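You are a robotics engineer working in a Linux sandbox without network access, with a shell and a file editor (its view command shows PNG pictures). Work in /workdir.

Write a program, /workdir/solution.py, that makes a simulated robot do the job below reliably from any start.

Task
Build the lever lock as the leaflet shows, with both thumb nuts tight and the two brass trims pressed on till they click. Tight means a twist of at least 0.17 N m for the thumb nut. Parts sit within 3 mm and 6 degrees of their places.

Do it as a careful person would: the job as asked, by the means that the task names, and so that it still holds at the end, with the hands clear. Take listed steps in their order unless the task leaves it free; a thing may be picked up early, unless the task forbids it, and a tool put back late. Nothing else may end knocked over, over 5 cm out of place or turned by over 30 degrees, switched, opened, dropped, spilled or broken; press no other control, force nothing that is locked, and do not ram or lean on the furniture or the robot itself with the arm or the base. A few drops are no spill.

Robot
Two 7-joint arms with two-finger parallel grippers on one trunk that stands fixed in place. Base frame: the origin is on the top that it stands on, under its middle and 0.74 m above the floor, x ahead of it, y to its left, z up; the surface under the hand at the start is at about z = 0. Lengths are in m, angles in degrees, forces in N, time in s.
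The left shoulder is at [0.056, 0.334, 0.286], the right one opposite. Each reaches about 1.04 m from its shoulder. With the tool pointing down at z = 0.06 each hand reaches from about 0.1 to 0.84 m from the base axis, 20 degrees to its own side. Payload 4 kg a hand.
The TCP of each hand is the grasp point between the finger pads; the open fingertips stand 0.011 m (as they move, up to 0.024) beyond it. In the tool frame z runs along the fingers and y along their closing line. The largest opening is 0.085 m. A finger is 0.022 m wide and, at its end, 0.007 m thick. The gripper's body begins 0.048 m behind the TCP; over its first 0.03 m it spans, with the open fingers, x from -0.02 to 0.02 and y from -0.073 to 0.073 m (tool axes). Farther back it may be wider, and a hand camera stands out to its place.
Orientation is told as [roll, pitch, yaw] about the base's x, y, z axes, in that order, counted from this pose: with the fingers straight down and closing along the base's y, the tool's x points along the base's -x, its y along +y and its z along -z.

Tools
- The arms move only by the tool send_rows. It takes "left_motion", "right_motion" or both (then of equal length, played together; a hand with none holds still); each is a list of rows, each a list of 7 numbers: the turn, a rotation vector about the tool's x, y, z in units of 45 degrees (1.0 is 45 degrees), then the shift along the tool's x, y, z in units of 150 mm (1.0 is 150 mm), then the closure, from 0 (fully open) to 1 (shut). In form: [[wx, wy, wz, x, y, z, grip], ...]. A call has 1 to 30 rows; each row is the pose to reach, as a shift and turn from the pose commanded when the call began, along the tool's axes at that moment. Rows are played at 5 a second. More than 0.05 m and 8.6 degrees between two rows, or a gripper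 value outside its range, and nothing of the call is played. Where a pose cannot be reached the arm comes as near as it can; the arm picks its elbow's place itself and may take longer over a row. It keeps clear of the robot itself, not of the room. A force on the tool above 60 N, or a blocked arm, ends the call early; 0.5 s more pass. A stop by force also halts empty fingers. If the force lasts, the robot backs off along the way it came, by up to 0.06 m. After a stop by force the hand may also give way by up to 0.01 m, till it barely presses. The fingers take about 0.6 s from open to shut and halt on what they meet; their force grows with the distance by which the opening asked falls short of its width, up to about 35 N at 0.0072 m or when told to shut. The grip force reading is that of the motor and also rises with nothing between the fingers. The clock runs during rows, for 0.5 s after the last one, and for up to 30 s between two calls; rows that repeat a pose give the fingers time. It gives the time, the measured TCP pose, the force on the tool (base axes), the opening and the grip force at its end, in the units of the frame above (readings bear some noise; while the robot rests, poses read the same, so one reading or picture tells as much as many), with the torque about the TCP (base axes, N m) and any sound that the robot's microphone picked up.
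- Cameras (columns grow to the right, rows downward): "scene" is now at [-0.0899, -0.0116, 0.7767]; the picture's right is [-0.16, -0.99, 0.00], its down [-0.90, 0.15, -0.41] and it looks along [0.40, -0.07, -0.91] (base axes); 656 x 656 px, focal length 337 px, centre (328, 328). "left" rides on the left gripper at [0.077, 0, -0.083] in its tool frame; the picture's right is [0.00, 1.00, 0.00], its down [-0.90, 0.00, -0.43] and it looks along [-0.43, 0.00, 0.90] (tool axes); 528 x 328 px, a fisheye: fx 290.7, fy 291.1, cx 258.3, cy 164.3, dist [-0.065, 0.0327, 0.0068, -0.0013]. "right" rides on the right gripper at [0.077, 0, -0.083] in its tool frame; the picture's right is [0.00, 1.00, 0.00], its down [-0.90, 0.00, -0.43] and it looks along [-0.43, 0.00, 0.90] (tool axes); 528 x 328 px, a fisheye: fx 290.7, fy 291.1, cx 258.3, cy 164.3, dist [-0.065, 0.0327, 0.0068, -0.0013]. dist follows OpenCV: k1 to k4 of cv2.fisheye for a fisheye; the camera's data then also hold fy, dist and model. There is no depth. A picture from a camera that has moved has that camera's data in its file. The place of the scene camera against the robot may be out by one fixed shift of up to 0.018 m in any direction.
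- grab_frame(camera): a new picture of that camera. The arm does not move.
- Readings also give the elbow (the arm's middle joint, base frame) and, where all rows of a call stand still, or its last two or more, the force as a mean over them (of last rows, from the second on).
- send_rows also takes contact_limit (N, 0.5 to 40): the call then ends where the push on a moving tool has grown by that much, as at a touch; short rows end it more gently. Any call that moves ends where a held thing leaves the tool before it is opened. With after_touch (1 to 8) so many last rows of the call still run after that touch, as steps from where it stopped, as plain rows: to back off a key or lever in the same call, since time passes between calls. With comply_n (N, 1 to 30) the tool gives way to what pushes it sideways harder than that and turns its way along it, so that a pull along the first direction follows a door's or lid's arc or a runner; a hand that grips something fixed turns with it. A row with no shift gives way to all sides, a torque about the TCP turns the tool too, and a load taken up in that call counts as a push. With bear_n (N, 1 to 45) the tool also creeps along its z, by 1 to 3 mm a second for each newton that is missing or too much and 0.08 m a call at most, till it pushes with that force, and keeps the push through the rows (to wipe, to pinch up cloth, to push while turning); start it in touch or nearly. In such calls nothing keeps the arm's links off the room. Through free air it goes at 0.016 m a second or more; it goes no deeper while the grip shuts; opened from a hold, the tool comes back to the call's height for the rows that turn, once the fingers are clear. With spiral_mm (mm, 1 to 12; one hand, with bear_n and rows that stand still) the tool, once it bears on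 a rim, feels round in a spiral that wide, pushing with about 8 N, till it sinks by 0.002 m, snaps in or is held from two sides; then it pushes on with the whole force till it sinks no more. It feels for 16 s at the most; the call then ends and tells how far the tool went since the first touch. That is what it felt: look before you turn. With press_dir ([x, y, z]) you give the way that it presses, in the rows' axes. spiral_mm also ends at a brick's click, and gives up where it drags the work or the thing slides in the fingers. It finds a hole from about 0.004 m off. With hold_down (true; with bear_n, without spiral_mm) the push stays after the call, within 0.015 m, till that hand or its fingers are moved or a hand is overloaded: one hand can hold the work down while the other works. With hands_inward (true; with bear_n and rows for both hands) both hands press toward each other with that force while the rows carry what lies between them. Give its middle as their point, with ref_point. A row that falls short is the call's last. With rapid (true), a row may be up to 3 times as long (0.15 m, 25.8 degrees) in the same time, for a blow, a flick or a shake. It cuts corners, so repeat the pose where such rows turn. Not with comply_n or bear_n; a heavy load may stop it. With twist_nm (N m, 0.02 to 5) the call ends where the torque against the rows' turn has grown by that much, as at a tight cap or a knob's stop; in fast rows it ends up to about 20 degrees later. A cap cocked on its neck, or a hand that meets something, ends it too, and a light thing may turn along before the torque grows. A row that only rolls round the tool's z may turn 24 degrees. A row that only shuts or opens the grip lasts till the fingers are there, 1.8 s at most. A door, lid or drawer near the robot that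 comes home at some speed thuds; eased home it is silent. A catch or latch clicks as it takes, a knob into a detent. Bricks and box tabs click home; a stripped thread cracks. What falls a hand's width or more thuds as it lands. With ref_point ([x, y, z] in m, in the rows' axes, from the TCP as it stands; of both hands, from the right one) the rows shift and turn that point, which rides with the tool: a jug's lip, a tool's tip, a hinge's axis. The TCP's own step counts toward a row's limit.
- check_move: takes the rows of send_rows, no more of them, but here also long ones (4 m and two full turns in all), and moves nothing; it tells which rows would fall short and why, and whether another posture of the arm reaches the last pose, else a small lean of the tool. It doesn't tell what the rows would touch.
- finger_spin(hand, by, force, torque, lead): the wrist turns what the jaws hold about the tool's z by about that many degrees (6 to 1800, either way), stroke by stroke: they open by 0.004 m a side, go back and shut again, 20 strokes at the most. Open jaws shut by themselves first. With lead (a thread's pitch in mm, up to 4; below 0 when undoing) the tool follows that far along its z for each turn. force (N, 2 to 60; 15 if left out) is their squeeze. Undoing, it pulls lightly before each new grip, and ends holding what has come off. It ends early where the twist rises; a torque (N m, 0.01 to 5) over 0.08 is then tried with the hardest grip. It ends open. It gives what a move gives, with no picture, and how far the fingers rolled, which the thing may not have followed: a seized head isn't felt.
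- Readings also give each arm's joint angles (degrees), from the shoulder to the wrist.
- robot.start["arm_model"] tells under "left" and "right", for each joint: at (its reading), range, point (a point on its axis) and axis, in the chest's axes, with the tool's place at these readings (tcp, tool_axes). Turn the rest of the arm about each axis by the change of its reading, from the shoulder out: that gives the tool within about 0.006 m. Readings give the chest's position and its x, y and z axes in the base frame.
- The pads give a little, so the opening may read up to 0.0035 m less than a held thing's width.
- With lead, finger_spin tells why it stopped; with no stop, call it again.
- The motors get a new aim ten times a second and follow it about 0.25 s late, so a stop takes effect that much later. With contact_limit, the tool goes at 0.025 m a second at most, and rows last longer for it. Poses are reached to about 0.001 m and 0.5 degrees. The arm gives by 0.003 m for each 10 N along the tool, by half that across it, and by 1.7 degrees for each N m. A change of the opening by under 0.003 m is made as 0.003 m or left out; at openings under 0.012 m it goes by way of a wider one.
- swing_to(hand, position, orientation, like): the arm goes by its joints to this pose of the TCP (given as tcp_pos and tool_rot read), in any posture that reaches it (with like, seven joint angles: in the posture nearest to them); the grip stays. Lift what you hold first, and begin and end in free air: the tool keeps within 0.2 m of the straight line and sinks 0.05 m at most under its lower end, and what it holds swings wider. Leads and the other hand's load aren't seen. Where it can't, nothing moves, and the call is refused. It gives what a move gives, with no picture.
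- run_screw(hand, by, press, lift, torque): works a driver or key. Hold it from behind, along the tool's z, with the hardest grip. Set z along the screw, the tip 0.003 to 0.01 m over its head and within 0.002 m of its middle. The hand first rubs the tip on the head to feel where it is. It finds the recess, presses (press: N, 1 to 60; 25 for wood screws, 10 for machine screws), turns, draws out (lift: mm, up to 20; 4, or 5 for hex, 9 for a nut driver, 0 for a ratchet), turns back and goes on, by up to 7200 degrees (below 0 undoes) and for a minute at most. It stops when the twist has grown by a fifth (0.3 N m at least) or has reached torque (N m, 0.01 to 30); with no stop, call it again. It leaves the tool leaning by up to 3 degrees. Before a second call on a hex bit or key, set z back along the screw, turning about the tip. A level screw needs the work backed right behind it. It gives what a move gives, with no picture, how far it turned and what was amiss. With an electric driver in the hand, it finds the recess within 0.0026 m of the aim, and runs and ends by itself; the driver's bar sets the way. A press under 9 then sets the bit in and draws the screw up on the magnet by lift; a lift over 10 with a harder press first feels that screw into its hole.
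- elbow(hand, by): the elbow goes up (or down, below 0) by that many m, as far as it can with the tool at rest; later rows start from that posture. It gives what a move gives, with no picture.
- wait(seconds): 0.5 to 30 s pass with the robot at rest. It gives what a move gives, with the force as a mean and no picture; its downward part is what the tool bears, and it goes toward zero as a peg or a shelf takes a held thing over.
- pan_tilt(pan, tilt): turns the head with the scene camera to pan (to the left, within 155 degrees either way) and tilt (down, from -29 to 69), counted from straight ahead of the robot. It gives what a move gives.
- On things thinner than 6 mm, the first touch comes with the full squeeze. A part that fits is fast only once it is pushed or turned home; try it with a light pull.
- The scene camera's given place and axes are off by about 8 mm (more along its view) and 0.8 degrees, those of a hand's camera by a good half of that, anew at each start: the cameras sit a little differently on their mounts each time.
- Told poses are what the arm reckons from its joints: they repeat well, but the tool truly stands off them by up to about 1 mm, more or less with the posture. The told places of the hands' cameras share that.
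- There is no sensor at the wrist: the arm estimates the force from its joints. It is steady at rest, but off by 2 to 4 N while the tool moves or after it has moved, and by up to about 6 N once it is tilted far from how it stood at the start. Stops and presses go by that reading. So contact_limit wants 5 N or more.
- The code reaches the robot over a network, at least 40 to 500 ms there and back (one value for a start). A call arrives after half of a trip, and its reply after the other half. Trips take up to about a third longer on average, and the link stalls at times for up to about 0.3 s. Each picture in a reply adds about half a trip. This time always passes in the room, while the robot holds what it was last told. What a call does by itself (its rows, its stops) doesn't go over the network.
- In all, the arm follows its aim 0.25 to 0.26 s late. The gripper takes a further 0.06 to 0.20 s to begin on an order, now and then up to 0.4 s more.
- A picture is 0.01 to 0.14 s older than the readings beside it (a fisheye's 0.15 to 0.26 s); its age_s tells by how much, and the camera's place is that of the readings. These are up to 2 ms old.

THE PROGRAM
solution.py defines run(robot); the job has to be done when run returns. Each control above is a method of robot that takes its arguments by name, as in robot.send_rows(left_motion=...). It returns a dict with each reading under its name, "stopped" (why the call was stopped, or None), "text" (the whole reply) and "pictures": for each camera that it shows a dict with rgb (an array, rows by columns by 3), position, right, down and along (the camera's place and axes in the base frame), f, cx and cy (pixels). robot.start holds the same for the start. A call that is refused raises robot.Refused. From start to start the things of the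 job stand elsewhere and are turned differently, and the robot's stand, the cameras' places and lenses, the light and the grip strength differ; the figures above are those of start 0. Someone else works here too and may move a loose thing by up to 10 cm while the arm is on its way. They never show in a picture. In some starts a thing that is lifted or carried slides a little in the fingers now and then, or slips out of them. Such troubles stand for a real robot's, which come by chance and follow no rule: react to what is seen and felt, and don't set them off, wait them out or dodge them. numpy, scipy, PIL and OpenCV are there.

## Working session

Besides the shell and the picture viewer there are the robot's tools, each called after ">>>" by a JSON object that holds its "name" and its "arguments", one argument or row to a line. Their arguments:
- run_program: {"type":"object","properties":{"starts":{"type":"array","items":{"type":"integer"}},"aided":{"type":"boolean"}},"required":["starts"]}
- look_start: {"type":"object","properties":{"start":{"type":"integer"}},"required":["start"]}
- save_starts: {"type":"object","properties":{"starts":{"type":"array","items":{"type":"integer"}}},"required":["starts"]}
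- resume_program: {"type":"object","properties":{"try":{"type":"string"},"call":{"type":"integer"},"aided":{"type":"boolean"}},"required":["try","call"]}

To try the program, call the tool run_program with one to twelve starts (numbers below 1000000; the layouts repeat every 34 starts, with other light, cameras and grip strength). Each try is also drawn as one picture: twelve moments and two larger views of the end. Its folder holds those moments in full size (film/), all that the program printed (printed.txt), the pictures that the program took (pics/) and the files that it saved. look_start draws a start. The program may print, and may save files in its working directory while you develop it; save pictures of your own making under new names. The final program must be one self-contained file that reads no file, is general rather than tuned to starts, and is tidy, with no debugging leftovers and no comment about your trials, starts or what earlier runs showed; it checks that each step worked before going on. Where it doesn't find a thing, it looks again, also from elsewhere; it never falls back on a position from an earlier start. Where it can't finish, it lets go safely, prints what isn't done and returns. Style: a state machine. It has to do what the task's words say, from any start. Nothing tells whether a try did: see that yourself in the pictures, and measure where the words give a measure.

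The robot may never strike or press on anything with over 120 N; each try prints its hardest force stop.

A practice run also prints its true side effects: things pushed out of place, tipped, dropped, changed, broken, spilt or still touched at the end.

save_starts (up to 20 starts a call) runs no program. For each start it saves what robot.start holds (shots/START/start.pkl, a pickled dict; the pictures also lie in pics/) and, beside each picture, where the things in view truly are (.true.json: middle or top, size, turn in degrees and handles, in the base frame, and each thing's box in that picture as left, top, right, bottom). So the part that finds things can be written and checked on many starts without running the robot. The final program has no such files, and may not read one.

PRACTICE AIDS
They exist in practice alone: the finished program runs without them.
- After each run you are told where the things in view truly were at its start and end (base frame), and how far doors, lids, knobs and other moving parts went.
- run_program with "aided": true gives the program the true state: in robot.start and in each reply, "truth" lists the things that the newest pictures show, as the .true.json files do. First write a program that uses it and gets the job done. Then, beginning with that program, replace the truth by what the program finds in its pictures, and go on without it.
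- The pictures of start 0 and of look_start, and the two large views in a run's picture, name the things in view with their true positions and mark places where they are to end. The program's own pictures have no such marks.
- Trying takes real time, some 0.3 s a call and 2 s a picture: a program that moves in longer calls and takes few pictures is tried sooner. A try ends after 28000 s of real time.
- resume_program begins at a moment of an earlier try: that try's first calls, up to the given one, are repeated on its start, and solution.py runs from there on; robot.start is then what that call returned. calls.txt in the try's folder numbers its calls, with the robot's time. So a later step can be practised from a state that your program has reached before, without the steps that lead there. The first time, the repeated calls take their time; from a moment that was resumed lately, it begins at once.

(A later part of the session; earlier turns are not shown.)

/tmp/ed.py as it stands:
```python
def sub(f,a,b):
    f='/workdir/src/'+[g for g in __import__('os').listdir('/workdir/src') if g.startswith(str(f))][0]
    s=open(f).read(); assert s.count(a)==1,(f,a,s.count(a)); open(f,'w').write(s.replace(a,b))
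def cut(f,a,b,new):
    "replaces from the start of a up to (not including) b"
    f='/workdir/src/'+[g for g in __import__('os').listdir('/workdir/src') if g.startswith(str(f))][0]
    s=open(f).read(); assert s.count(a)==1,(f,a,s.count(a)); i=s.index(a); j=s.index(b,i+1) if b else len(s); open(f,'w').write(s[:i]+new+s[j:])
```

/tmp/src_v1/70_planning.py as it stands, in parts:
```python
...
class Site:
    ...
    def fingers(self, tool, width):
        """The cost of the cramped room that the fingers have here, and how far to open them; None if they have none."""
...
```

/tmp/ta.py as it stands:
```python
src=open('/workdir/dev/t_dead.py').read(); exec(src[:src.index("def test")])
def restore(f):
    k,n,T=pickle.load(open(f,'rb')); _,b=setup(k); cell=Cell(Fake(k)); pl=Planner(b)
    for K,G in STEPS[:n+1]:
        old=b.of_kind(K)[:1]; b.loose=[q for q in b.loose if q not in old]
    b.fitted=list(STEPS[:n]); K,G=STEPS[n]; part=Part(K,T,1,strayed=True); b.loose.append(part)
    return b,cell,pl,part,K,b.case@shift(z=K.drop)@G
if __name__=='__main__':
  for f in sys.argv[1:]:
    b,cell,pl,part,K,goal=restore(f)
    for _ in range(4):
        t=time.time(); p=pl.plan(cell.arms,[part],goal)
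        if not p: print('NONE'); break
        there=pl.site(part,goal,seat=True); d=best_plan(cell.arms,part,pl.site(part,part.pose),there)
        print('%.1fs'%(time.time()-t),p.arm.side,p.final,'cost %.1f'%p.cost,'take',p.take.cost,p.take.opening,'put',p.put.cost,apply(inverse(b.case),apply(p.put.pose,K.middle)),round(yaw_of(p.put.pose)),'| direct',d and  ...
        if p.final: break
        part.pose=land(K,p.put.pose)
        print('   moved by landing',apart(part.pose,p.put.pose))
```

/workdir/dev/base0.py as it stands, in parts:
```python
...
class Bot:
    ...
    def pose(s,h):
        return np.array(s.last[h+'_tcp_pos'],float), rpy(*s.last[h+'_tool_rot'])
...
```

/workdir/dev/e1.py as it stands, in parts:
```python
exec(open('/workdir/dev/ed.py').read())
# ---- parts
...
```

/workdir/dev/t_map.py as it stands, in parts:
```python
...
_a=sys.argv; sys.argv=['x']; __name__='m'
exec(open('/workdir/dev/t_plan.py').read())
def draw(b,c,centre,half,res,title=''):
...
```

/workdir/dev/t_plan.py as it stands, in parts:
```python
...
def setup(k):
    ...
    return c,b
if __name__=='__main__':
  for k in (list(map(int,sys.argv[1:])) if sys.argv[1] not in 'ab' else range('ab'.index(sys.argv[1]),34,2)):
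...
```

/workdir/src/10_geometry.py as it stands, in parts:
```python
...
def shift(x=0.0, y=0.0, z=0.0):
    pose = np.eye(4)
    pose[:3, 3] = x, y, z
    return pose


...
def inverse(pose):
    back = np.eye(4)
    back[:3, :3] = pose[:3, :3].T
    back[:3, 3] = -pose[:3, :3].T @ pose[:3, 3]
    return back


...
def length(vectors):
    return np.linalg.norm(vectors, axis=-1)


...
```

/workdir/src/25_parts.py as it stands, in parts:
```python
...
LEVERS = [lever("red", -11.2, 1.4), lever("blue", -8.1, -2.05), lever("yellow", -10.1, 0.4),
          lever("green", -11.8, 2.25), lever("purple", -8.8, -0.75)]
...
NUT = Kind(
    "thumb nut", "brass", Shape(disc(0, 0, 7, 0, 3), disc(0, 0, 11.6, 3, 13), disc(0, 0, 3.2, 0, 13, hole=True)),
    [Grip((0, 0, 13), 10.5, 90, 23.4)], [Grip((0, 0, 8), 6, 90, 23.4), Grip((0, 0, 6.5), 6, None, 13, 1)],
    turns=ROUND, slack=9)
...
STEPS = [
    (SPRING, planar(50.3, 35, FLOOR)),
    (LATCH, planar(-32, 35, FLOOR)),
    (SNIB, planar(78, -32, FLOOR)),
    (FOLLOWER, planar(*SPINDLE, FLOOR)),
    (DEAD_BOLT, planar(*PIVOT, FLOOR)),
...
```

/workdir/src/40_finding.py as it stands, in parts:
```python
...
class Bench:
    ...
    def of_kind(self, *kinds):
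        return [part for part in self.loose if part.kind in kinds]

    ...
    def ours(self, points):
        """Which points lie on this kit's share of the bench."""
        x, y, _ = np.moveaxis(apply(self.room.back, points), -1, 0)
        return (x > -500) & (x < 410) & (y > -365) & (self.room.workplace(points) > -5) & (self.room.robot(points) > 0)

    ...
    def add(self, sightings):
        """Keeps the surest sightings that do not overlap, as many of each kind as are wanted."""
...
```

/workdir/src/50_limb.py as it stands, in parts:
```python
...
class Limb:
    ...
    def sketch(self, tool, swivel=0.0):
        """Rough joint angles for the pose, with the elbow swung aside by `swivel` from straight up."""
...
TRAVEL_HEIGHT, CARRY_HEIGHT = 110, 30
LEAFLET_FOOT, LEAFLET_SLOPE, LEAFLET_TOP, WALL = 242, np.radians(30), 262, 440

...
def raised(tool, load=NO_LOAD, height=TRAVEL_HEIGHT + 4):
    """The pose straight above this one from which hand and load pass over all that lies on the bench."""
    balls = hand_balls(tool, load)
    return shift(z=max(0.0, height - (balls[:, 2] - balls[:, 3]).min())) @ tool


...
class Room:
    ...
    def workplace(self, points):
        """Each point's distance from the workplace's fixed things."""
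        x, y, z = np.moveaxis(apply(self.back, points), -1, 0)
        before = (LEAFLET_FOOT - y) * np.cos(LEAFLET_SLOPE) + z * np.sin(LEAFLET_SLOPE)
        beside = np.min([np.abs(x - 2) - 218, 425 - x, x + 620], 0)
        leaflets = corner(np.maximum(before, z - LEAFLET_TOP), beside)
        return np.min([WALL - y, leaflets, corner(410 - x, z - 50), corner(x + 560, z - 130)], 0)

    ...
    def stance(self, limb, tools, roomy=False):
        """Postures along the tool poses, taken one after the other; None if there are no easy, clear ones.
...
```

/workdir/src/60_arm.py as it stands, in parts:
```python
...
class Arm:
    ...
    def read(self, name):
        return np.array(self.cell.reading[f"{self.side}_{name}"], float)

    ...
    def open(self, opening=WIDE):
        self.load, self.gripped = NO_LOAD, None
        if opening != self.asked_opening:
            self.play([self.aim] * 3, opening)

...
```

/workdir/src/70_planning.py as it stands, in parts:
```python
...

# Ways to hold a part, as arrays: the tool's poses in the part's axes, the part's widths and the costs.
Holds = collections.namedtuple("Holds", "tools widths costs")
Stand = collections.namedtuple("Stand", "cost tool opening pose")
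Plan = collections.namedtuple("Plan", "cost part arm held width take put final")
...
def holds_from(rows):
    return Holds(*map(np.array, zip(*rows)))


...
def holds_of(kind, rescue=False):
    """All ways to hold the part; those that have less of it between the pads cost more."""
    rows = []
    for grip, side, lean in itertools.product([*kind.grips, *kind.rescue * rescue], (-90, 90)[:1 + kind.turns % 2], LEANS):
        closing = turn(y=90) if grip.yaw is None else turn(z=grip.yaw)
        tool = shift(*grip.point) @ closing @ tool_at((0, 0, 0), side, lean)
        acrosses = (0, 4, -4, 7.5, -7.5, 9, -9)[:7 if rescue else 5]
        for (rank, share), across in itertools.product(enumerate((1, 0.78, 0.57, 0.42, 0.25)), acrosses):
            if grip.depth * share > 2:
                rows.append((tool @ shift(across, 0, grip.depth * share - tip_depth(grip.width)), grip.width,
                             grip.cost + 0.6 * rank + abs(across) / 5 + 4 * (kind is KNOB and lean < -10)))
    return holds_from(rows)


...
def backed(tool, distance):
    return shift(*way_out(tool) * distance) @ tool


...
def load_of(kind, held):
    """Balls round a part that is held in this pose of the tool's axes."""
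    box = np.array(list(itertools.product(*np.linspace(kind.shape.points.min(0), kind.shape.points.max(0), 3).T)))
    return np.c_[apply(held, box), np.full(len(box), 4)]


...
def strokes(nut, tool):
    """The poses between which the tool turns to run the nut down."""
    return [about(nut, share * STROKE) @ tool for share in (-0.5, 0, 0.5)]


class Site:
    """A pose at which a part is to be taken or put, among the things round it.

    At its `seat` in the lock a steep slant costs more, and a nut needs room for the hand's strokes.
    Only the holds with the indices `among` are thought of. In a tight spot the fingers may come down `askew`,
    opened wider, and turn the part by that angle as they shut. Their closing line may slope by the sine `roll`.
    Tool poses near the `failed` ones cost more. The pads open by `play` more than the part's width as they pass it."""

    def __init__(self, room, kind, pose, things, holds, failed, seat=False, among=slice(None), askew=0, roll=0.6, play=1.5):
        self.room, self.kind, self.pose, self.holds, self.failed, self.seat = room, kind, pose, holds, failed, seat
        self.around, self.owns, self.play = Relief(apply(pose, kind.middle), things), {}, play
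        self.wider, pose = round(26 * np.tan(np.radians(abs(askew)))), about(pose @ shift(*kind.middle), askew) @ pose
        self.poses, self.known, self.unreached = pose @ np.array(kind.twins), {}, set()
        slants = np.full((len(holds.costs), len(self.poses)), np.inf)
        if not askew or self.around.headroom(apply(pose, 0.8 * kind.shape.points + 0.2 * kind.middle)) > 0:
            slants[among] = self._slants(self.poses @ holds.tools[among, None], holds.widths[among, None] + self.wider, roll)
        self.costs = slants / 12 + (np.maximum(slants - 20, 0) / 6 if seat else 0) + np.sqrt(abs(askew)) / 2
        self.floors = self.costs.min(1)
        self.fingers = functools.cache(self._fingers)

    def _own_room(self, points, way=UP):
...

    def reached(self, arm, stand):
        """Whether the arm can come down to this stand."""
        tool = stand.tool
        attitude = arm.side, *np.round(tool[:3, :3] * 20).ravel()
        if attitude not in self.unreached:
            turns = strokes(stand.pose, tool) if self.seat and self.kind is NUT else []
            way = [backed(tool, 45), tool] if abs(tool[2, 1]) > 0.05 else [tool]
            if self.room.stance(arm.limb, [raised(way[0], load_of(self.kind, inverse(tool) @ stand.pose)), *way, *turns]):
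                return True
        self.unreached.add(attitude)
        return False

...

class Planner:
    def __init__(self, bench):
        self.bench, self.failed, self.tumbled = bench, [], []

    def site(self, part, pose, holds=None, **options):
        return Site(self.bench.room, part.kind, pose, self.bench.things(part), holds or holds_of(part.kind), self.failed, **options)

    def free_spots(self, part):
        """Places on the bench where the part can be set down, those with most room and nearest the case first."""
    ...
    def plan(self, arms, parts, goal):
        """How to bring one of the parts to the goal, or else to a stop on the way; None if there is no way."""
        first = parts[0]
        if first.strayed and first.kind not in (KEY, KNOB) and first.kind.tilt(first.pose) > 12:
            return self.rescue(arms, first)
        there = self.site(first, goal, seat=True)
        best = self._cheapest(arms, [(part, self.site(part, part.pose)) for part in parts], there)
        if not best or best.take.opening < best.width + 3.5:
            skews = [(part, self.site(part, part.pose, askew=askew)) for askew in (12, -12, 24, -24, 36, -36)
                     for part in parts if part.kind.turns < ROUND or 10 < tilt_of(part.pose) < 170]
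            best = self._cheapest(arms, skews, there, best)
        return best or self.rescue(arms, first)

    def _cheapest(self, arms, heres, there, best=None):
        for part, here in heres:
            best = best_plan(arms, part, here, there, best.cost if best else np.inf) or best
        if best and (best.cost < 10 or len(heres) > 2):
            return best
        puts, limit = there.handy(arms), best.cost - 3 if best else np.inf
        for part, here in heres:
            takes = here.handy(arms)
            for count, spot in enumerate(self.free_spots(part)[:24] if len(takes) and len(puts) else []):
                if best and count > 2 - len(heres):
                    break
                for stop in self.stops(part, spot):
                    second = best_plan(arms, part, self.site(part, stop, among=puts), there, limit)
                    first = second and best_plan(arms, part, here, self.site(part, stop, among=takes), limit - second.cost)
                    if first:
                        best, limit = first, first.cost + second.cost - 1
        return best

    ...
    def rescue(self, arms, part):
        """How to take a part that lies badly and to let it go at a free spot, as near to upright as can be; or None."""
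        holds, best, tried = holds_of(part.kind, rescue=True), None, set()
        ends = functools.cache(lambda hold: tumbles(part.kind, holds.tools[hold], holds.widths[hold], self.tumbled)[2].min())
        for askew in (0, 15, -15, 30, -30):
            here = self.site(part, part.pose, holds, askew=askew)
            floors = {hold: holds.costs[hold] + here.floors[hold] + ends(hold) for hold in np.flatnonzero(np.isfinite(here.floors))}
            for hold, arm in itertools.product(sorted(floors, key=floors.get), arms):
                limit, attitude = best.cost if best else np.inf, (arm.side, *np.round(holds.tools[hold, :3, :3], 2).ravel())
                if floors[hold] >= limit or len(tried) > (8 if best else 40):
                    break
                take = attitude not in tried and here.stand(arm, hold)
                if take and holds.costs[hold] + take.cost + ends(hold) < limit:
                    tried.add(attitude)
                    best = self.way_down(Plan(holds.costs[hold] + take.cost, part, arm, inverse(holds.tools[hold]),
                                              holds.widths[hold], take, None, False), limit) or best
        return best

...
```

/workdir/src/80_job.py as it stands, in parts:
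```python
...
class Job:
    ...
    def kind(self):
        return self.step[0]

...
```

```bash
cd /workdir && cat > /tmp/e2.py <<'E'
exec(open('/workdir/dev/ed.py').read())
sub(50,"= 242, np.radians(30)","= 234, np.radians(30)")
sub(40,"(self.room.workplace(points) > -5)","(self.room.workplace(points) > 0)")
sub(70,'''# Ways to hold a part, as arrays: the tool's poses in the part's axes, the part's widths and the costs.
Holds = collections.namedtuple("Holds", "tools widths costs")''','''# Ways to hold a part, as arrays: the tool's poses in the part's axes, the part's widths, the costs,
# and numbers that are alike where the tool is turned alike.
Holds = collections.namedtuple("Holds", "tools widths costs attitudes")''')
sub(70,'''    return Holds(*map(np.array, zip(*rows)))
''','''    tools, widths, costs = map(np.array, zip(*rows))
    _, attitudes = np.unique(np.round(tools[:, :3, :3] * 50).astype(int).reshape(-1, 9), axis=0, return_inverse=True)
    return Holds(tools, widths, costs, attitudes.ravel())
''')
sub(70,"[:7 if rescue else 5]","[:7 if rescue or kind in LEVERS else 5]")
sub(70,'''class Site:
''','''def strain(limb, tool):
    """The cost of the arm's posture at this tool pose."""
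    bend = limb.bend(tool)
    if not 22 < bend < 146:
        return np.inf
    roll, across = abs(limb.sketch(tool)[6]), length(tool[:2, 3] - limb.shoulder[:2] * (1, -1))
    cost = max(0, 45 - bend) / 15 + max(0, bend - 135) / 10 + roll / 400 + max(0, roll - 150) / 8
    return cost + np.interp(across, (80, 140, 280), (12, 1.4, 0))


class Site:
''')
sub(70,"self.poses, self.known, self.unreached = pose @ np.array(kind.twins), {}, set()","self.poses, self.strains = pose @ np.array(kind.twins), {}")
sub(70,"        self.fingers = functools.cache(self._fingers)\n","        self.fingers, self.reaches = functools.cache(self._fingers), functools.cache(self._reaches)\n")
cut(70,"    def reached(self, arm, stand):","class Planner:",'''    def _reaches(self, limb, hold, twin):
        """Whether the arm can come down here."""
        tool = self.poses[twin] @ self.holds.tools[hold]
        turns = strokes(self.poses[twin], tool) if self.seat and self.kind is NUT else []
        way = [backed(tool, 45), tool] if abs(tool[2, 1]) > 0.05 else [tool]
        return bool(self.room.stance(limb, [raised(way[0], load_of(self.kind, inverse(self.holds.tools[hold]))), *way, *turns]))

    def stand(self, arm, hold, limit=np.inf):
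        """The best way under the limit for this arm to stand here with the hold of this index; None if there is none."""
        options = []
        for twin in np.flatnonzero(self.costs[hold] < limit):
            attitude = arm.side, twin, self.holds.attitudes[hold]
            if attitude not in self.strains:
                self.strains[attitude] = strain(arm.limb, self.poses[twin] @ self.holds.tools[hold])
            cost = self.costs[hold, twin] + self.strains[attitude]
            if cost < limit and (room := self.fingers(hold, twin)) and cost + room[0] < limit:
                options.append((cost + room[0], twin, room[1], attitude))
        for cost, twin, opening, attitude in sorted(options):
            if self.reaches(arm.limb, hold, twin):
                return Stand(cost, self.poses[twin] @ self.holds.tools[hold], opening, self.poses[twin])
            self.strains[attitude] = np.inf
        return None

    def handy(self, arms):
        """Indices of the holds that can be used here, as far as the tool's attitude tells."""
        holds, found = np.argsort(self.holds.costs + self.floors)[:np.isfinite(self.floors).sum()], set()
        for hold, attitude in zip(holds, self.holds.attitudes[holds]):
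            if attitude not in found and any(self.stand(arm, hold) for arm in arms):
                found.add(attitude)
        return holds[np.isin(self.holds.attitudes[holds], list(found))]


def best_plan(arms, part, here, there, limit=np.inf):
    """The cheapest way under the limit for one arm to bring the part from one site to the other, or None."""
    best, holds = None, here.holds
    floors = holds.costs + here.floors + there.floors
    for hold in np.argsort(floors):
        if floors[hold] >= limit:
            break
        for arm in arms:
            put = there.stand(arm, hold, limit - holds.costs[hold] - here.floors[hold])
            take = put and here.stand(arm, hold, limit - holds.costs[hold] - put.cost)
            if take:
                limit = holds.costs[hold] + take.cost + put.cost
                best = Plan(limit, part, arm, inverse(holds.tools[hold]), holds.widths[hold], take, put, there.seat)
    return best


''')
sub(70,"(arm.side, *np.round(holds.tools[hold, :3, :3], 2).ravel())","(arm.side, holds.attitudes[hold])")
sub(70,'''                take = attitude not in tried and here.stand(arm, hold)
                if take and holds.costs[hold] + take.cost + ends(hold) < limit:
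''','''                if attitude not in tried and (take := here.stand(arm, hold, limit - holds.costs[hold] - ends(hold))):
''')
E
cat dev/ed.py; sleep 120; cat /tmp/plan_old_?.txt | sort -n | cut -c1-300
```

```text
def sub(f,a,b):
    f='/workdir/src/'+[g for g in __import__('os').listdir('/workdir/src') if g.startswith(str(f))][0]
    s=open(f).read(); assert s.count(a)==1,(f,a,s.count(a)); open(f,'w').write(s.replace(a,b))
def cut(f,a,b,new):
    "replaces from the start of a up to (not including) b"
    f='/workdir/src/'+[g for g in __import__('os').listdir('/workdir/src') if g.startswith(str(f))][0]
    s=open(f).read(); assert s.count(a)==1,(f,a,s.count(a)); i=s.index(a); j=s.index(b,i+1) if b else len(s); open(f,'w').write(s[:i]+new+s[j:])
0 40s spring:l11/0(18s) knob:r9/60>l1/0(13s)
1 28s spring:r12/0(17s)
2 50s spring:r11/0(9s) latch bolt:l7/20 follower:l1/0>r1/0(15s) dead bolt:l8/15 red:r6/15 yellow:l10/28 green:l9/28 sleeve:l5/20 key barrel:l6/20 oval trim:l14/36 round trim:l5/15
3 21s spring:l8/36>l11/15(10s) key barrel:l8/10 oval trim:l7/10
4 12s spring:r9/0
5 77s spring:r8/0 dead bolt:l6/5 red:r6/20 yellow:l7/20 green:l7/20 purple:r5/15 thumb nut:l9/44>r0/0(42s) oval trim:l0/0>r4/0 round trim:l11/36(10s)
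6 31s spring:r8/0 follower:r6/0(16s)
7 28s spring:l13/15(13s) snib:l7/28 oval trim:l7/10
8 43s spring:l7/10>r8/0(21s) snib:r8/20 dead bolt:l5/5 red:r5/15 yellow:l7/20 green:l7/20 oval trim:l12/28
9 24s spring:l8/0 knob:l13/48>r8/20(11s)
10 35s spring:l11/0(20s) snib:r9/5
11 32s spring:r11/5(23s)
12 82s spring:l8/0 thumb nut:r0/0(33s) thumb nut:l10/36(38s)
13 69s spring:l10/0 latch bolt:l5/20>r4/0(23s) snib:l11/44>r0/0(22s) oval trim:r8/0 round trim:r8/5(10s)
14 33s spring:l9/0 snib:r9/28 dead bolt:l6/5 red:r5/15 yellow:l7/20 green:l7/20 sleeve:r12/60>r0/0 key barrel:l2/10>r2/0 oval trim:l0/0>r4/0
15 60s spring:l8/0 latch bolt:r5/0 follower:l10/36(19s) dead bolt:r6/0 key barrel:l6/28>r2/0(10s) oval trim:l9/44>r4/0(14s)
16 106s spring:r9/5>r10/0(11s) latch bolt:l7/15 snib:l5/28>l5/20 dead bolt:l8/15 red:r7/20 yellow:l10/28 green:l9/28 purple:r5/10 sleeve:r5/10(12s) sleeve:l9/36(56s) key barrel:l6/20 oval trim:l2/5>r7/5 round trim:l5/15
17 35s spring:r13/5(11s) key barrel:l2/5>l4/10 oval trim:r6/5>l7/10
18 84s spring:l4/0>l8/0(22s) snib:r6/0 sleeve:r9/36(50s)
19 46s spring:l8/0 follower:l5/28>l2/5(19s) key barrel:l6/20 thumb nut:l7/28(13s) oval trim:l7/10
20 43s spring:l4/0>r7/0(36s)
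21 34s spring:l8/0 dead bolt:l6/0 sleeve:l7/28(11s) sleeve:r5/5(11s) oval trim:l9/20
22 38s spring:l13/20 latch bolt:l7/15 dead bolt:l8/15 red:r7/20 yellow:l10/28 green:l9/28 purple:r6/15 sleeve:r5/10(8s) key barrel:l6/20 oval trim:l3/10>r7/5 round trim:l5/15 key:r6/5
23 77s spring:r7/0 thumb nut:r0/0(33s) thumb nut:l9/20(33s)
24 18s spring:l9/0
25 16s spring:l9/0 latch bolt:r5/0
26 39s spring:l10/28>l10/15(16s) sleeve:r5/5(13s) oval trim:l7/10
27 87s spring:r8/0 dead bolt:r9/15(12s) sleeve:r9/36(49s) round trim:l11/36(16s)
28 12s spring:l7/0
29 35s spring:l8/0 snib:l1/0>r1/0 thumb nut:l7/28(15s) oval trim:l7/10
30 56s spring:r11/0(20s) latch bolt:r7/5(9s) dead bolt:l6/5 yellow:r2/0>r4/5 key barrel:l6/28>r2/0(10s) oval trim:l9/20
31 48s spring:l7/10>l13/20 latch bolt:l7/15 snib:l5/28>l5/20(9s) dead bolt:l0/0>l8/15 red:r7/20 yellow:l10/28 green:l10/28 purple:r5/10 sleeve:r5/10 key barrel:l6/20 oval trim:l8/36>r7/5 round trim:l5/15
33 25s spring:l8/0 oval trim:r11/10>r3/0(10s)
```

```bash
cd /workdir && export OMP_NUM_THREADS=1 && sleep 20; python /tmp/e2.py && (python dev/t_plan.py a > /tmp/plan_new_a.txt & python dev/t_plan.py b > /tmp/plan_new_b.txt; wait; sort -n /tmp/plan_new_?.txt | cut -c1-330)
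```

```text
0 18s spring:l11/0 knob:r10/60>l1/0(11s)
1 10s spring:r12/0
2 26s spring:r11/0 latch bolt:l7/20 follower:l1/0>r1/0(13s) dead bolt:l8/15 red:r6/15 yellow:l10/28 green:l9/28 sleeve:l5/15 key barrel:l6/20 oval trim:l14/36 round trim:l5/15
3 8s spring:l8/36>l11/15 key barrel:l8/10 oval trim:l7/10
4 4s spring:r9/0
5 48s spring:r8/0 dead bolt:l6/5 red:r6/20 yellow:l7/20 green:l7/20 purple:r5/15 thumb nut:l9/44>r0/0(33s) oval trim:l0/0>r4/0 round trim:l11/36
6 15s spring:r8/0 follower:r7/0(9s)
7 12s spring:l13/15 snib:l7/28 oval trim:l7/10
8 12s spring:l7/10>r8/0 latch bolt:l5/10 snib:r8/20 dead bolt:l5/5 red:r5/15 yellow:l7/20 green:l7/20 oval trim:l12/28
9 15s spring:l5/0>r8/0 knob:l13/48>r8/20
10 9s spring:l11/0 snib:r9/5
11 10s spring:r11/20
12 47s spring:l8/0 thumb nut:r0/0(16s) thumb nut:l10/36(28s)
13 33s spring:l10/0 latch bolt:l5/20>r4/0(9s) snib:l11/52>r1/0(17s) oval trim:r8/0 round trim:r8/5
14 17s spring:l9/0 snib:r9/28 dead bolt:l6/5 red:r5/15 yellow:l7/20 green:l7/20 sleeve:r12/60>r0/0 key barrel:l2/10>r2/0 oval trim:l0/0>r4/0
15 37s spring:l8/0 follower:l10/36(16s) dead bolt:r6/5 key barrel:l6/28>r2/0 oval trim:l9/44>r4/0(10s)
16 27s spring:r9/5>r10/0 latch bolt:l7/15 snib:l5/28>l5/20 dead bolt:l8/15 red:r7/20 yellow:l10/28 green:l9/28 purple:r5/10 sleeve:r5/10 sleeve:l9/36(10s) key barrel:l6/20 oval trim:l2/5>r7/5 round trim:l5/15
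17 14s spring:r13/5 key barrel:l2/5>l4/10 oval trim:r6/5>r9/15
18 27s spring:l4/0>l8/0 snib:r6/0 sleeve:r9/36(20s)
19 30s spring:l8/0 follower:l5/28>l2/5(16s) key barrel:l5/20 thumb nut:l7/28(10s) oval trim:l7/10
20 14s spring:l8/0>r7/0(11s)
21 9s spring:l8/0 dead bolt:l6/0 sleeve:l7/28 oval trim:l9/20
22 11s spring:l13/20 latch bolt:l7/15 dead bolt:l8/15 red:r7/20 yellow:l10/28 green:l9/28 purple:r6/15 sleeve:r5/10 key barrel:l6/20 oval trim:l3/10>r7/5 round trim:l5/15 key:r6/5
23 56s spring:r7/0 thumb nut:r0/0(27s) thumb nut:l9/20(27s)
24 8s spring:l9/0
25 6s spring:l9/0 latch bolt:r6/10
26 13s spring:l10/28>l10/15 oval trim:l7/10
27 42s spring:r8/0 dead bolt:r9/15(9s) sleeve:r9/36(18s) round trim:l11/36(13s)
28 3s spring:l7/0
29 18s spring:l8/0 snib:l1/0>r1/0 thumb nut:l7/28(10s) oval trim:l7/10
30 18s spring:r11/0 latch bolt:r7/5 dead bolt:l6/5 yellow:r2/0>r4/5 key barrel:l6/28>r2/0 oval trim:l9/20
31 21s spring:l7/10>l13/20 latch bolt:l7/15 snib:l5/28>l5/20 dead bolt:l0/0>l8/15 red:r7/20 yellow:l10/28 green:l9/28 purple:r5/10 sleeve:r5/10 key barrel:l6/20 oval trim:l8/36>r7/5 round trim:l5/15
32 44s spring:l10/15 thumb nut:l11/44>r0/0(36s)
33 20s spring:l8/0 oval trim:r11/10>r3/0(9s)
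```

```bash
cd /workdir && export OMP_NUM_THREADS=1 && cat > /tmp/tp.py <<'E'
src=open('/workdir/dev/t_plan.py').read(); exec(src[:src.index("if __name__")])
import cProfile,pstats
k,n=int(sys.argv[1]),int(sys.argv[2])
c,b=setup(k); P=Planner(b)
for K,G in STEPS[:n]:
    ps=b.of_kind(K)
    if ps: b.loose.remove(ps[0])
    b.fitted.append((K,G))
K,G=STEPS[n]
pr=cProfile.Profile(); pr.enable(); pl=P.plan(c.arms,b.of_kind(K),b.case@shift(z=K.drop)@G); pr.disable(); print(pl.cost,pl.final)
pstats.Stats(pr).sort_stats('cumtime').print_stats(22)
E
python /tmp/tp.py 12 14 | cut -c1-150 | grep -v "^$"
```

```text
0.43350684217209345 True
         18091754 function calls (18091746 primitive calls) in 22.154 seconds
   Ordered by: cumulative time
   List reduced from 237 to 22 due to restriction <22>
   ncalls  tottime  percall  cumtime  percall filename:lineno(function)
        1    0.000    0.000   22.155   22.155 /workdir/src/70_planning.py:225(plan)
        1    0.000    0.000   21.946   21.946 /workdir/src/70_planning.py:238(_cheapest)
        2    0.004    0.002   21.946   10.973 /workdir/src/70_planning.py:186(best_plan)
     1004    0.055    0.000   21.942    0.022 /workdir/src/70_planning.py:161(stand)
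     7471    0.295    0.000   11.834    0.002 /workdir/src/70_planning.py:139(_fingers)
      517    0.005    0.000    9.788    0.019 /workdir/src/70_planning.py:154(_reaches)
      517    0.014    0.000    9.649    0.019 /workdir/src/50_limb.py:189(stance)
    14581    0.187    0.000    9.002    0.001 /workdir/src/50_limb.py:164(clearance)
    19722    0.485    0.000    7.313    0.000 /workdir/src/50_limb.py:156(robot)
     6897    0.327    0.000    5.899    0.001 /workdir/src/50_limb.py:88(solve)
   197220    1.065    0.000    5.867    0.000 /workdir/src/50_limb.py:136(corner)
   118332    1.006    0.000    5.302    0.000 /workdir/src/50_limb.py:161(<genexpr>)
   316126    0.214    0.000    4.486    0.000 /workdir/src/10_geometry.py:101(length)
   786184    3.872    0.000    3.872    0.000 {method 'reduce' of 'numpy.ufunc' objects}
    25832    1.220    0.000    3.392    0.000 /workdir/src/50_limb.py:56(frames)
     1741    0.003    0.000    3.328    0.002 {built-in method builtins.all}
    19722    0.542    0.000    2.935    0.000 /workdir/src/50_limb.py:148(workplace)
     6175    0.010    0.000    2.907    0.000 /workdir/src/50_limb.py:201(<genexpr>)
    38065    1.219    0.000    1.755    0.000 /workdir/src/10_geometry.py:284(headroom)
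   196063    0.362    0.000    1.745    0.000 /workdir/src/10_geometry.py:30(turn)
     5141    0.025    0.000    1.616    0.000 /workdir/src/50_limb.py:183(gap)
```

```bash
cd /workdir && export OMP_NUM_THREADS=1 && sed -n 96,106p src/10_geometry.py && cat > /tmp/e3.py <<'E'
exec(open('/workdir/dev/ed.py').read())
cut(70,"        options = []\n        for twin in np.flatnonzero(self.costs[hold] < limit):","    def handy",'''        best, twins = None, np.flatnonzero(self.costs[hold] < limit)
        attitudes = {twin: (arm.side, twin, self.holds.attitudes[hold]) for twin in twins}
        for twin, attitude in attitudes.items():
            if attitude not in self.strains:
                self.strains[attitude] = strain(arm.limb, self.poses[twin] @ self.holds.tools[hold])
        for cost, twin in sorted((self.costs[hold, twin] + self.strains[attitudes[twin]], twin) for twin in twins):
            if cost < limit and (room := self.fingers(hold, twin)) and cost + room[0] < limit:
                if self.reaches(arm.limb, hold, twin):
                    limit = cost + room[0]
                    best = Stand(limit, self.poses[twin] @ self.holds.tools[hold], room[1], self.poses[twin])
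                else:
                    self.strains[attitudes[twin]] = np.inf
        return best

''')
sub(10,"np.linalg.norm(vectors, axis=-1)",'np.sqrt(np.einsum("...i,...i->...", vectors, vectors))')
E
python /tmp/e3.py; python /tmp/tp.py 12 14 | cut -c1-150 | grep -v "^$" | head -14;  python /tmp/tp.py 32 15 | cut -c1-150 | grep -v "^$" | head -18
```

```text
def wrap(angle, period=360.0):
    return (angle + period / 2) % period - period / 2


def length(vectors):
    return np.linalg.norm(vectors, axis=-1)


def unit(vectors):
    return vectors / (length(vectors)[..., None] + 1e-12)
0.43350684217209345 True
         15524510 function calls (15524502 primitive calls) in 16.206 seconds
   Ordered by: cumulative time
   List reduced from 238 to 22 due to restriction <22>
   ncalls  tottime  percall  cumtime  percall filename:lineno(function)
        1    0.000    0.000   16.206   16.206 /workdir/src/70_planning.py:225(plan)
        1    0.000    0.000   16.015   16.015 /workdir/src/70_planning.py:238(_cheapest)
        2    0.004    0.002   16.015    8.007 /workdir/src/70_planning.py:186(best_plan)
     1004    0.033    0.000   16.010    0.016 /workdir/src/70_planning.py:161(stand)
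      525    0.005    0.000    9.718    0.019 /workdir/src/70_planning.py:154(_reaches)
      525    0.014    0.000    9.582    0.018 /workdir/src/50_limb.py:189(stance)
     2162    0.175    0.000    6.007    0.003 /workdir/src/70_planning.py:139(_fingers)
     6987    0.327    0.000    5.946    0.001 /workdir/src/50_limb.py:88(solve)
     9202    0.115    0.000    4.418    0.000 /workdir/src/50_limb.py:164(clearance)
11.436895735065711 False
         33967154 function calls (33967146 primitive calls) in 39.171 seconds
   Ordered by: cumulative time
   List reduced from 260 to 22 due to restriction <22>
   ncalls  tottime  percall  cumtime  percall filename:lineno(function)
        1    0.000    0.000   39.172   39.172 /workdir/src/70_planning.py:225(plan)
        1    0.000    0.000   39.033   39.033 /workdir/src/70_planning.py:238(_cheapest)
     2305    0.079    0.000   38.873    0.017 /workdir/src/70_planning.py:161(stand)
        5    0.009    0.002   37.519    7.504 /workdir/src/70_planning.py:186(best_plan)
     7617    0.654    0.000   22.970    0.003 /workdir/src/70_planning.py:139(_fingers)
    36854    0.443    0.000   17.034    0.000 /workdir/src/50_limb.py:164(clearance)
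      953    0.009    0.000   15.378    0.016 /workdir/src/70_planning.py:154(_reaches)
      953    0.025    0.000   15.124    0.016 /workdir/src/50_limb.py:189(stance)
    44985    1.137    0.000   12.922    0.000 /workdir/src/50_limb.py:156(robot)
   449850    2.467    0.000   10.113    0.000 /workdir/src/50_limb.py:136(corner)
    10866    0.522    0.000    9.261    0.001 /workdir/src/50_limb.py:88(solve)
   269910    2.362    0.000    8.999    0.000 /workdir/src/50_limb.py:161(<genexpr>)
    44985    1.215    0.000    5.659    0.000 /workdir/src/50_limb.py:148(workplace)
```

```bash
cd /workdir && export OMP_NUM_THREADS=1 && cat > /tmp/e4.py <<'E'
exec(open('/workdir/dev/ed.py').read())
sub(70,'''        self.bench, self.failed, self.tumbled = bench, [], []
''','''        self.bench, self.failed, self.tumbled, self.begun = bench, [], [], 0.0

    def in_time(self, options, seconds):
        """The options that come up before the present plan has taken this long."""
        return itertools.takewhile(lambda _: time.process_time() < self.begun + seconds, options)
''')
sub(70,"        first = parts[0]\n","        first, self.begun = parts[0], time.process_time()\n")
sub(70,"        for part, here in heres:\n            best = best_plan","        for part, here in self.in_time(heres, 50):\n            best = best_plan")
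sub(70,"        for part, here in heres:\n            takes","        for part, here in self.in_time(heres, 60):\n            takes")
sub(70,"enumerate(self.free_spots(part)[:24] if len(takes) and len(puts) else []):","enumerate(self.in_time(self.free_spots(part)[:24] if len(takes) and len(puts) else [], 60)):")
sub(70,"for askew in (0, 15, -15, 30, -30):","for askew in self.in_time((0, 15, -15, 30, -30), 100):")
E
python /tmp/e4.py; mkdir -p /tmp/old_dead; mv /tmp/dead_*.pkl /tmp/old_dead/; python /tmp/ta.py /tmp/old_dead/dead_{3_0_5,16_0_9,22_0_7,26_0_5,2_0_5,7_0_7,14_0_7}.pkl > /tmp/a.txt &  python /tmp/ta.py /tmp/old_dead/dead_{16_0_18,30_0_18,32_0_15}.pkl > /tmp/b.txt; wait; cut -c1-200 /tmp/a.txt /tmp/b.txt
```

```text
2.2s left False cost 3.6 take 0.3833621648152385 14.0 put 4.8340913623093655 [-100.   -160.     11.41] 90 | direct None
   moved by landing [ 9.72 48.  ]
1.4s left False cost 7.7 take 2.3476481118477546 36 put 1.7381241834394319 [-250.  -10.    2.] 0 | direct ('left', np.float64(25.0), np.float64(8.266827290683686), np.float64(13.136233405868063), np.i
   moved by landing [0. 0.]
0.2s left True cost 3.7 take 0.1405723212599932 36 put 0.9950077491196722 [-27.45  -8.    30.8 ] -90 | direct ('left', np.float64(3.7), np.float64(0.1405723212599932), np.float64(0.9950077491196722), 
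2.9s left False cost 3.6 take 0.37848586253413735 14.0 put 4.816326984997245 [-190.    -40.     11.41] -135 | direct None
   moved by landing [ 9.72 48.  ]
0.7s left True cost 10.1 take 2.3402831322778472 36 put 4.138369461476393 [-27.45  -8.    46.8 ] -90 | direct ('left', np.float64(10.1), np.float64(2.3402831322778472), np.float64(4.138369461476393), 
2.2s left False cost 3.8 take 0.6288659435764383 12.5 put 4.828032782890932 [-160.   -130.     11.41] -135 | direct None
   moved by landing [ 9.72 48.  ]
0.7s left True cost 10.9 take 2.3443778222695957 36 put 4.970934369679234 [-27.45  -8.    38.8 ] -90 | direct ('left', np.float64(10.9), np.float64(2.3443778222695957), np.float64(4.970934369679234), 
1.5s left False cost 3.8 take 0.6549796624392996 12.5 put 4.834016122081034 [-100.   -160.     11.41] 90 | direct None
   moved by landing [ 9.72 48.  ]
1.5s left False cost 7.7 take 2.337315370308568 36 put 1.729069712191383 [-220.   50.    2.] 0 | direct ('left', np.float64(25.0), np.float64(8.265944641153743), np.float64(13.137252202719381), np.int
   moved by landing [0. 0.]
0.2s left True cost 3.7 take 0.11621228343317593 36 put 0.9938382832557395 [-27.45  -8.    30.8 ] -90 | direct ('left', np.float64(3.7), np.float64(0.11621228343317593), np.float64(0.9938382832557395)
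2.2s left False cost 3.6 take 0.387926417729454 14.0 put 4.813811638641642 [-190.    -10.     11.41] -135 | direct None
   moved by landing [ 9.72 48.  ]
0.5s left True cost 13.1 take 2.336751513977481 36 put 7.19214137261432 [-27.45  -8.    30.8 ] -90 | direct ('left', np.float64(13.1), np.float64(2.336751513977481), np.float64(7.19214137261432), np.i
2.3s left False cost 3.6 take 0.3783337610024567 14.0 put 4.83307494541455 [-100.   -160.     11.41] 0 | direct None
   moved by landing [ 9.72 48.  ]
1.4s left False cost 9.0 take 3.0364935753708333 36 put 2.371621747109258 [-190. -130.    2.] 0 | direct ('left', np.float64(25.7), np.float64(8.760964772794363), np.float64(13.370461853962595), np.in
   moved by landing [0. 0.]
0.2s left True cost 4.2 take 0.804369456079608 36 put 0.8207568817149904 [-27.45  -8.    38.8 ] -90 | direct ('left', np.float64(4.2), np.float64(0.804369456079608), np.float64(0.8207568817149904), np
3.1s left False cost 4.8 take 0.2627381171030207 73.0 put 5.313991261600185 [-160.    -70.     12.66] 0 | direct None
   moved by landing [12.02 67.  ]
0.9s left True cost 13.1 take 2.34755117904986 36 put 7.178662027237531 [-27.45  -8.    38.8 ] -90 | direct ('left', np.float64(13.1), np.float64(2.34755117904986), np.float64(7.178662027237531), np.i
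NONE
21.1s right False cost 0.3 take 0.2675321673753555 16.8 put 0.19556702747685337 [170.    20.     3.36] -135 | direct None
   moved by landing [0.08 0.  ]
21.3s right False cost 0.2 take 0.1955606561916313 16.8 put 0.19556702747685337 [170.    20.     3.36] -135 | direct None
   moved by landing [0.08 0.  ]
21.1s right False cost 0.2 take 0.1955606561916313 16.8 put 0.19556702747685337 [170.    20.     3.36] -135 | direct None
   moved by landing [0.08 0.  ]
21.8s right False cost 0.2 take 0.1955606561916313 16.8 put 0.19556702747685337 [170.    20.     3.36] -135 | direct None
   moved by landing [0.08 0.  ]
NONE
```

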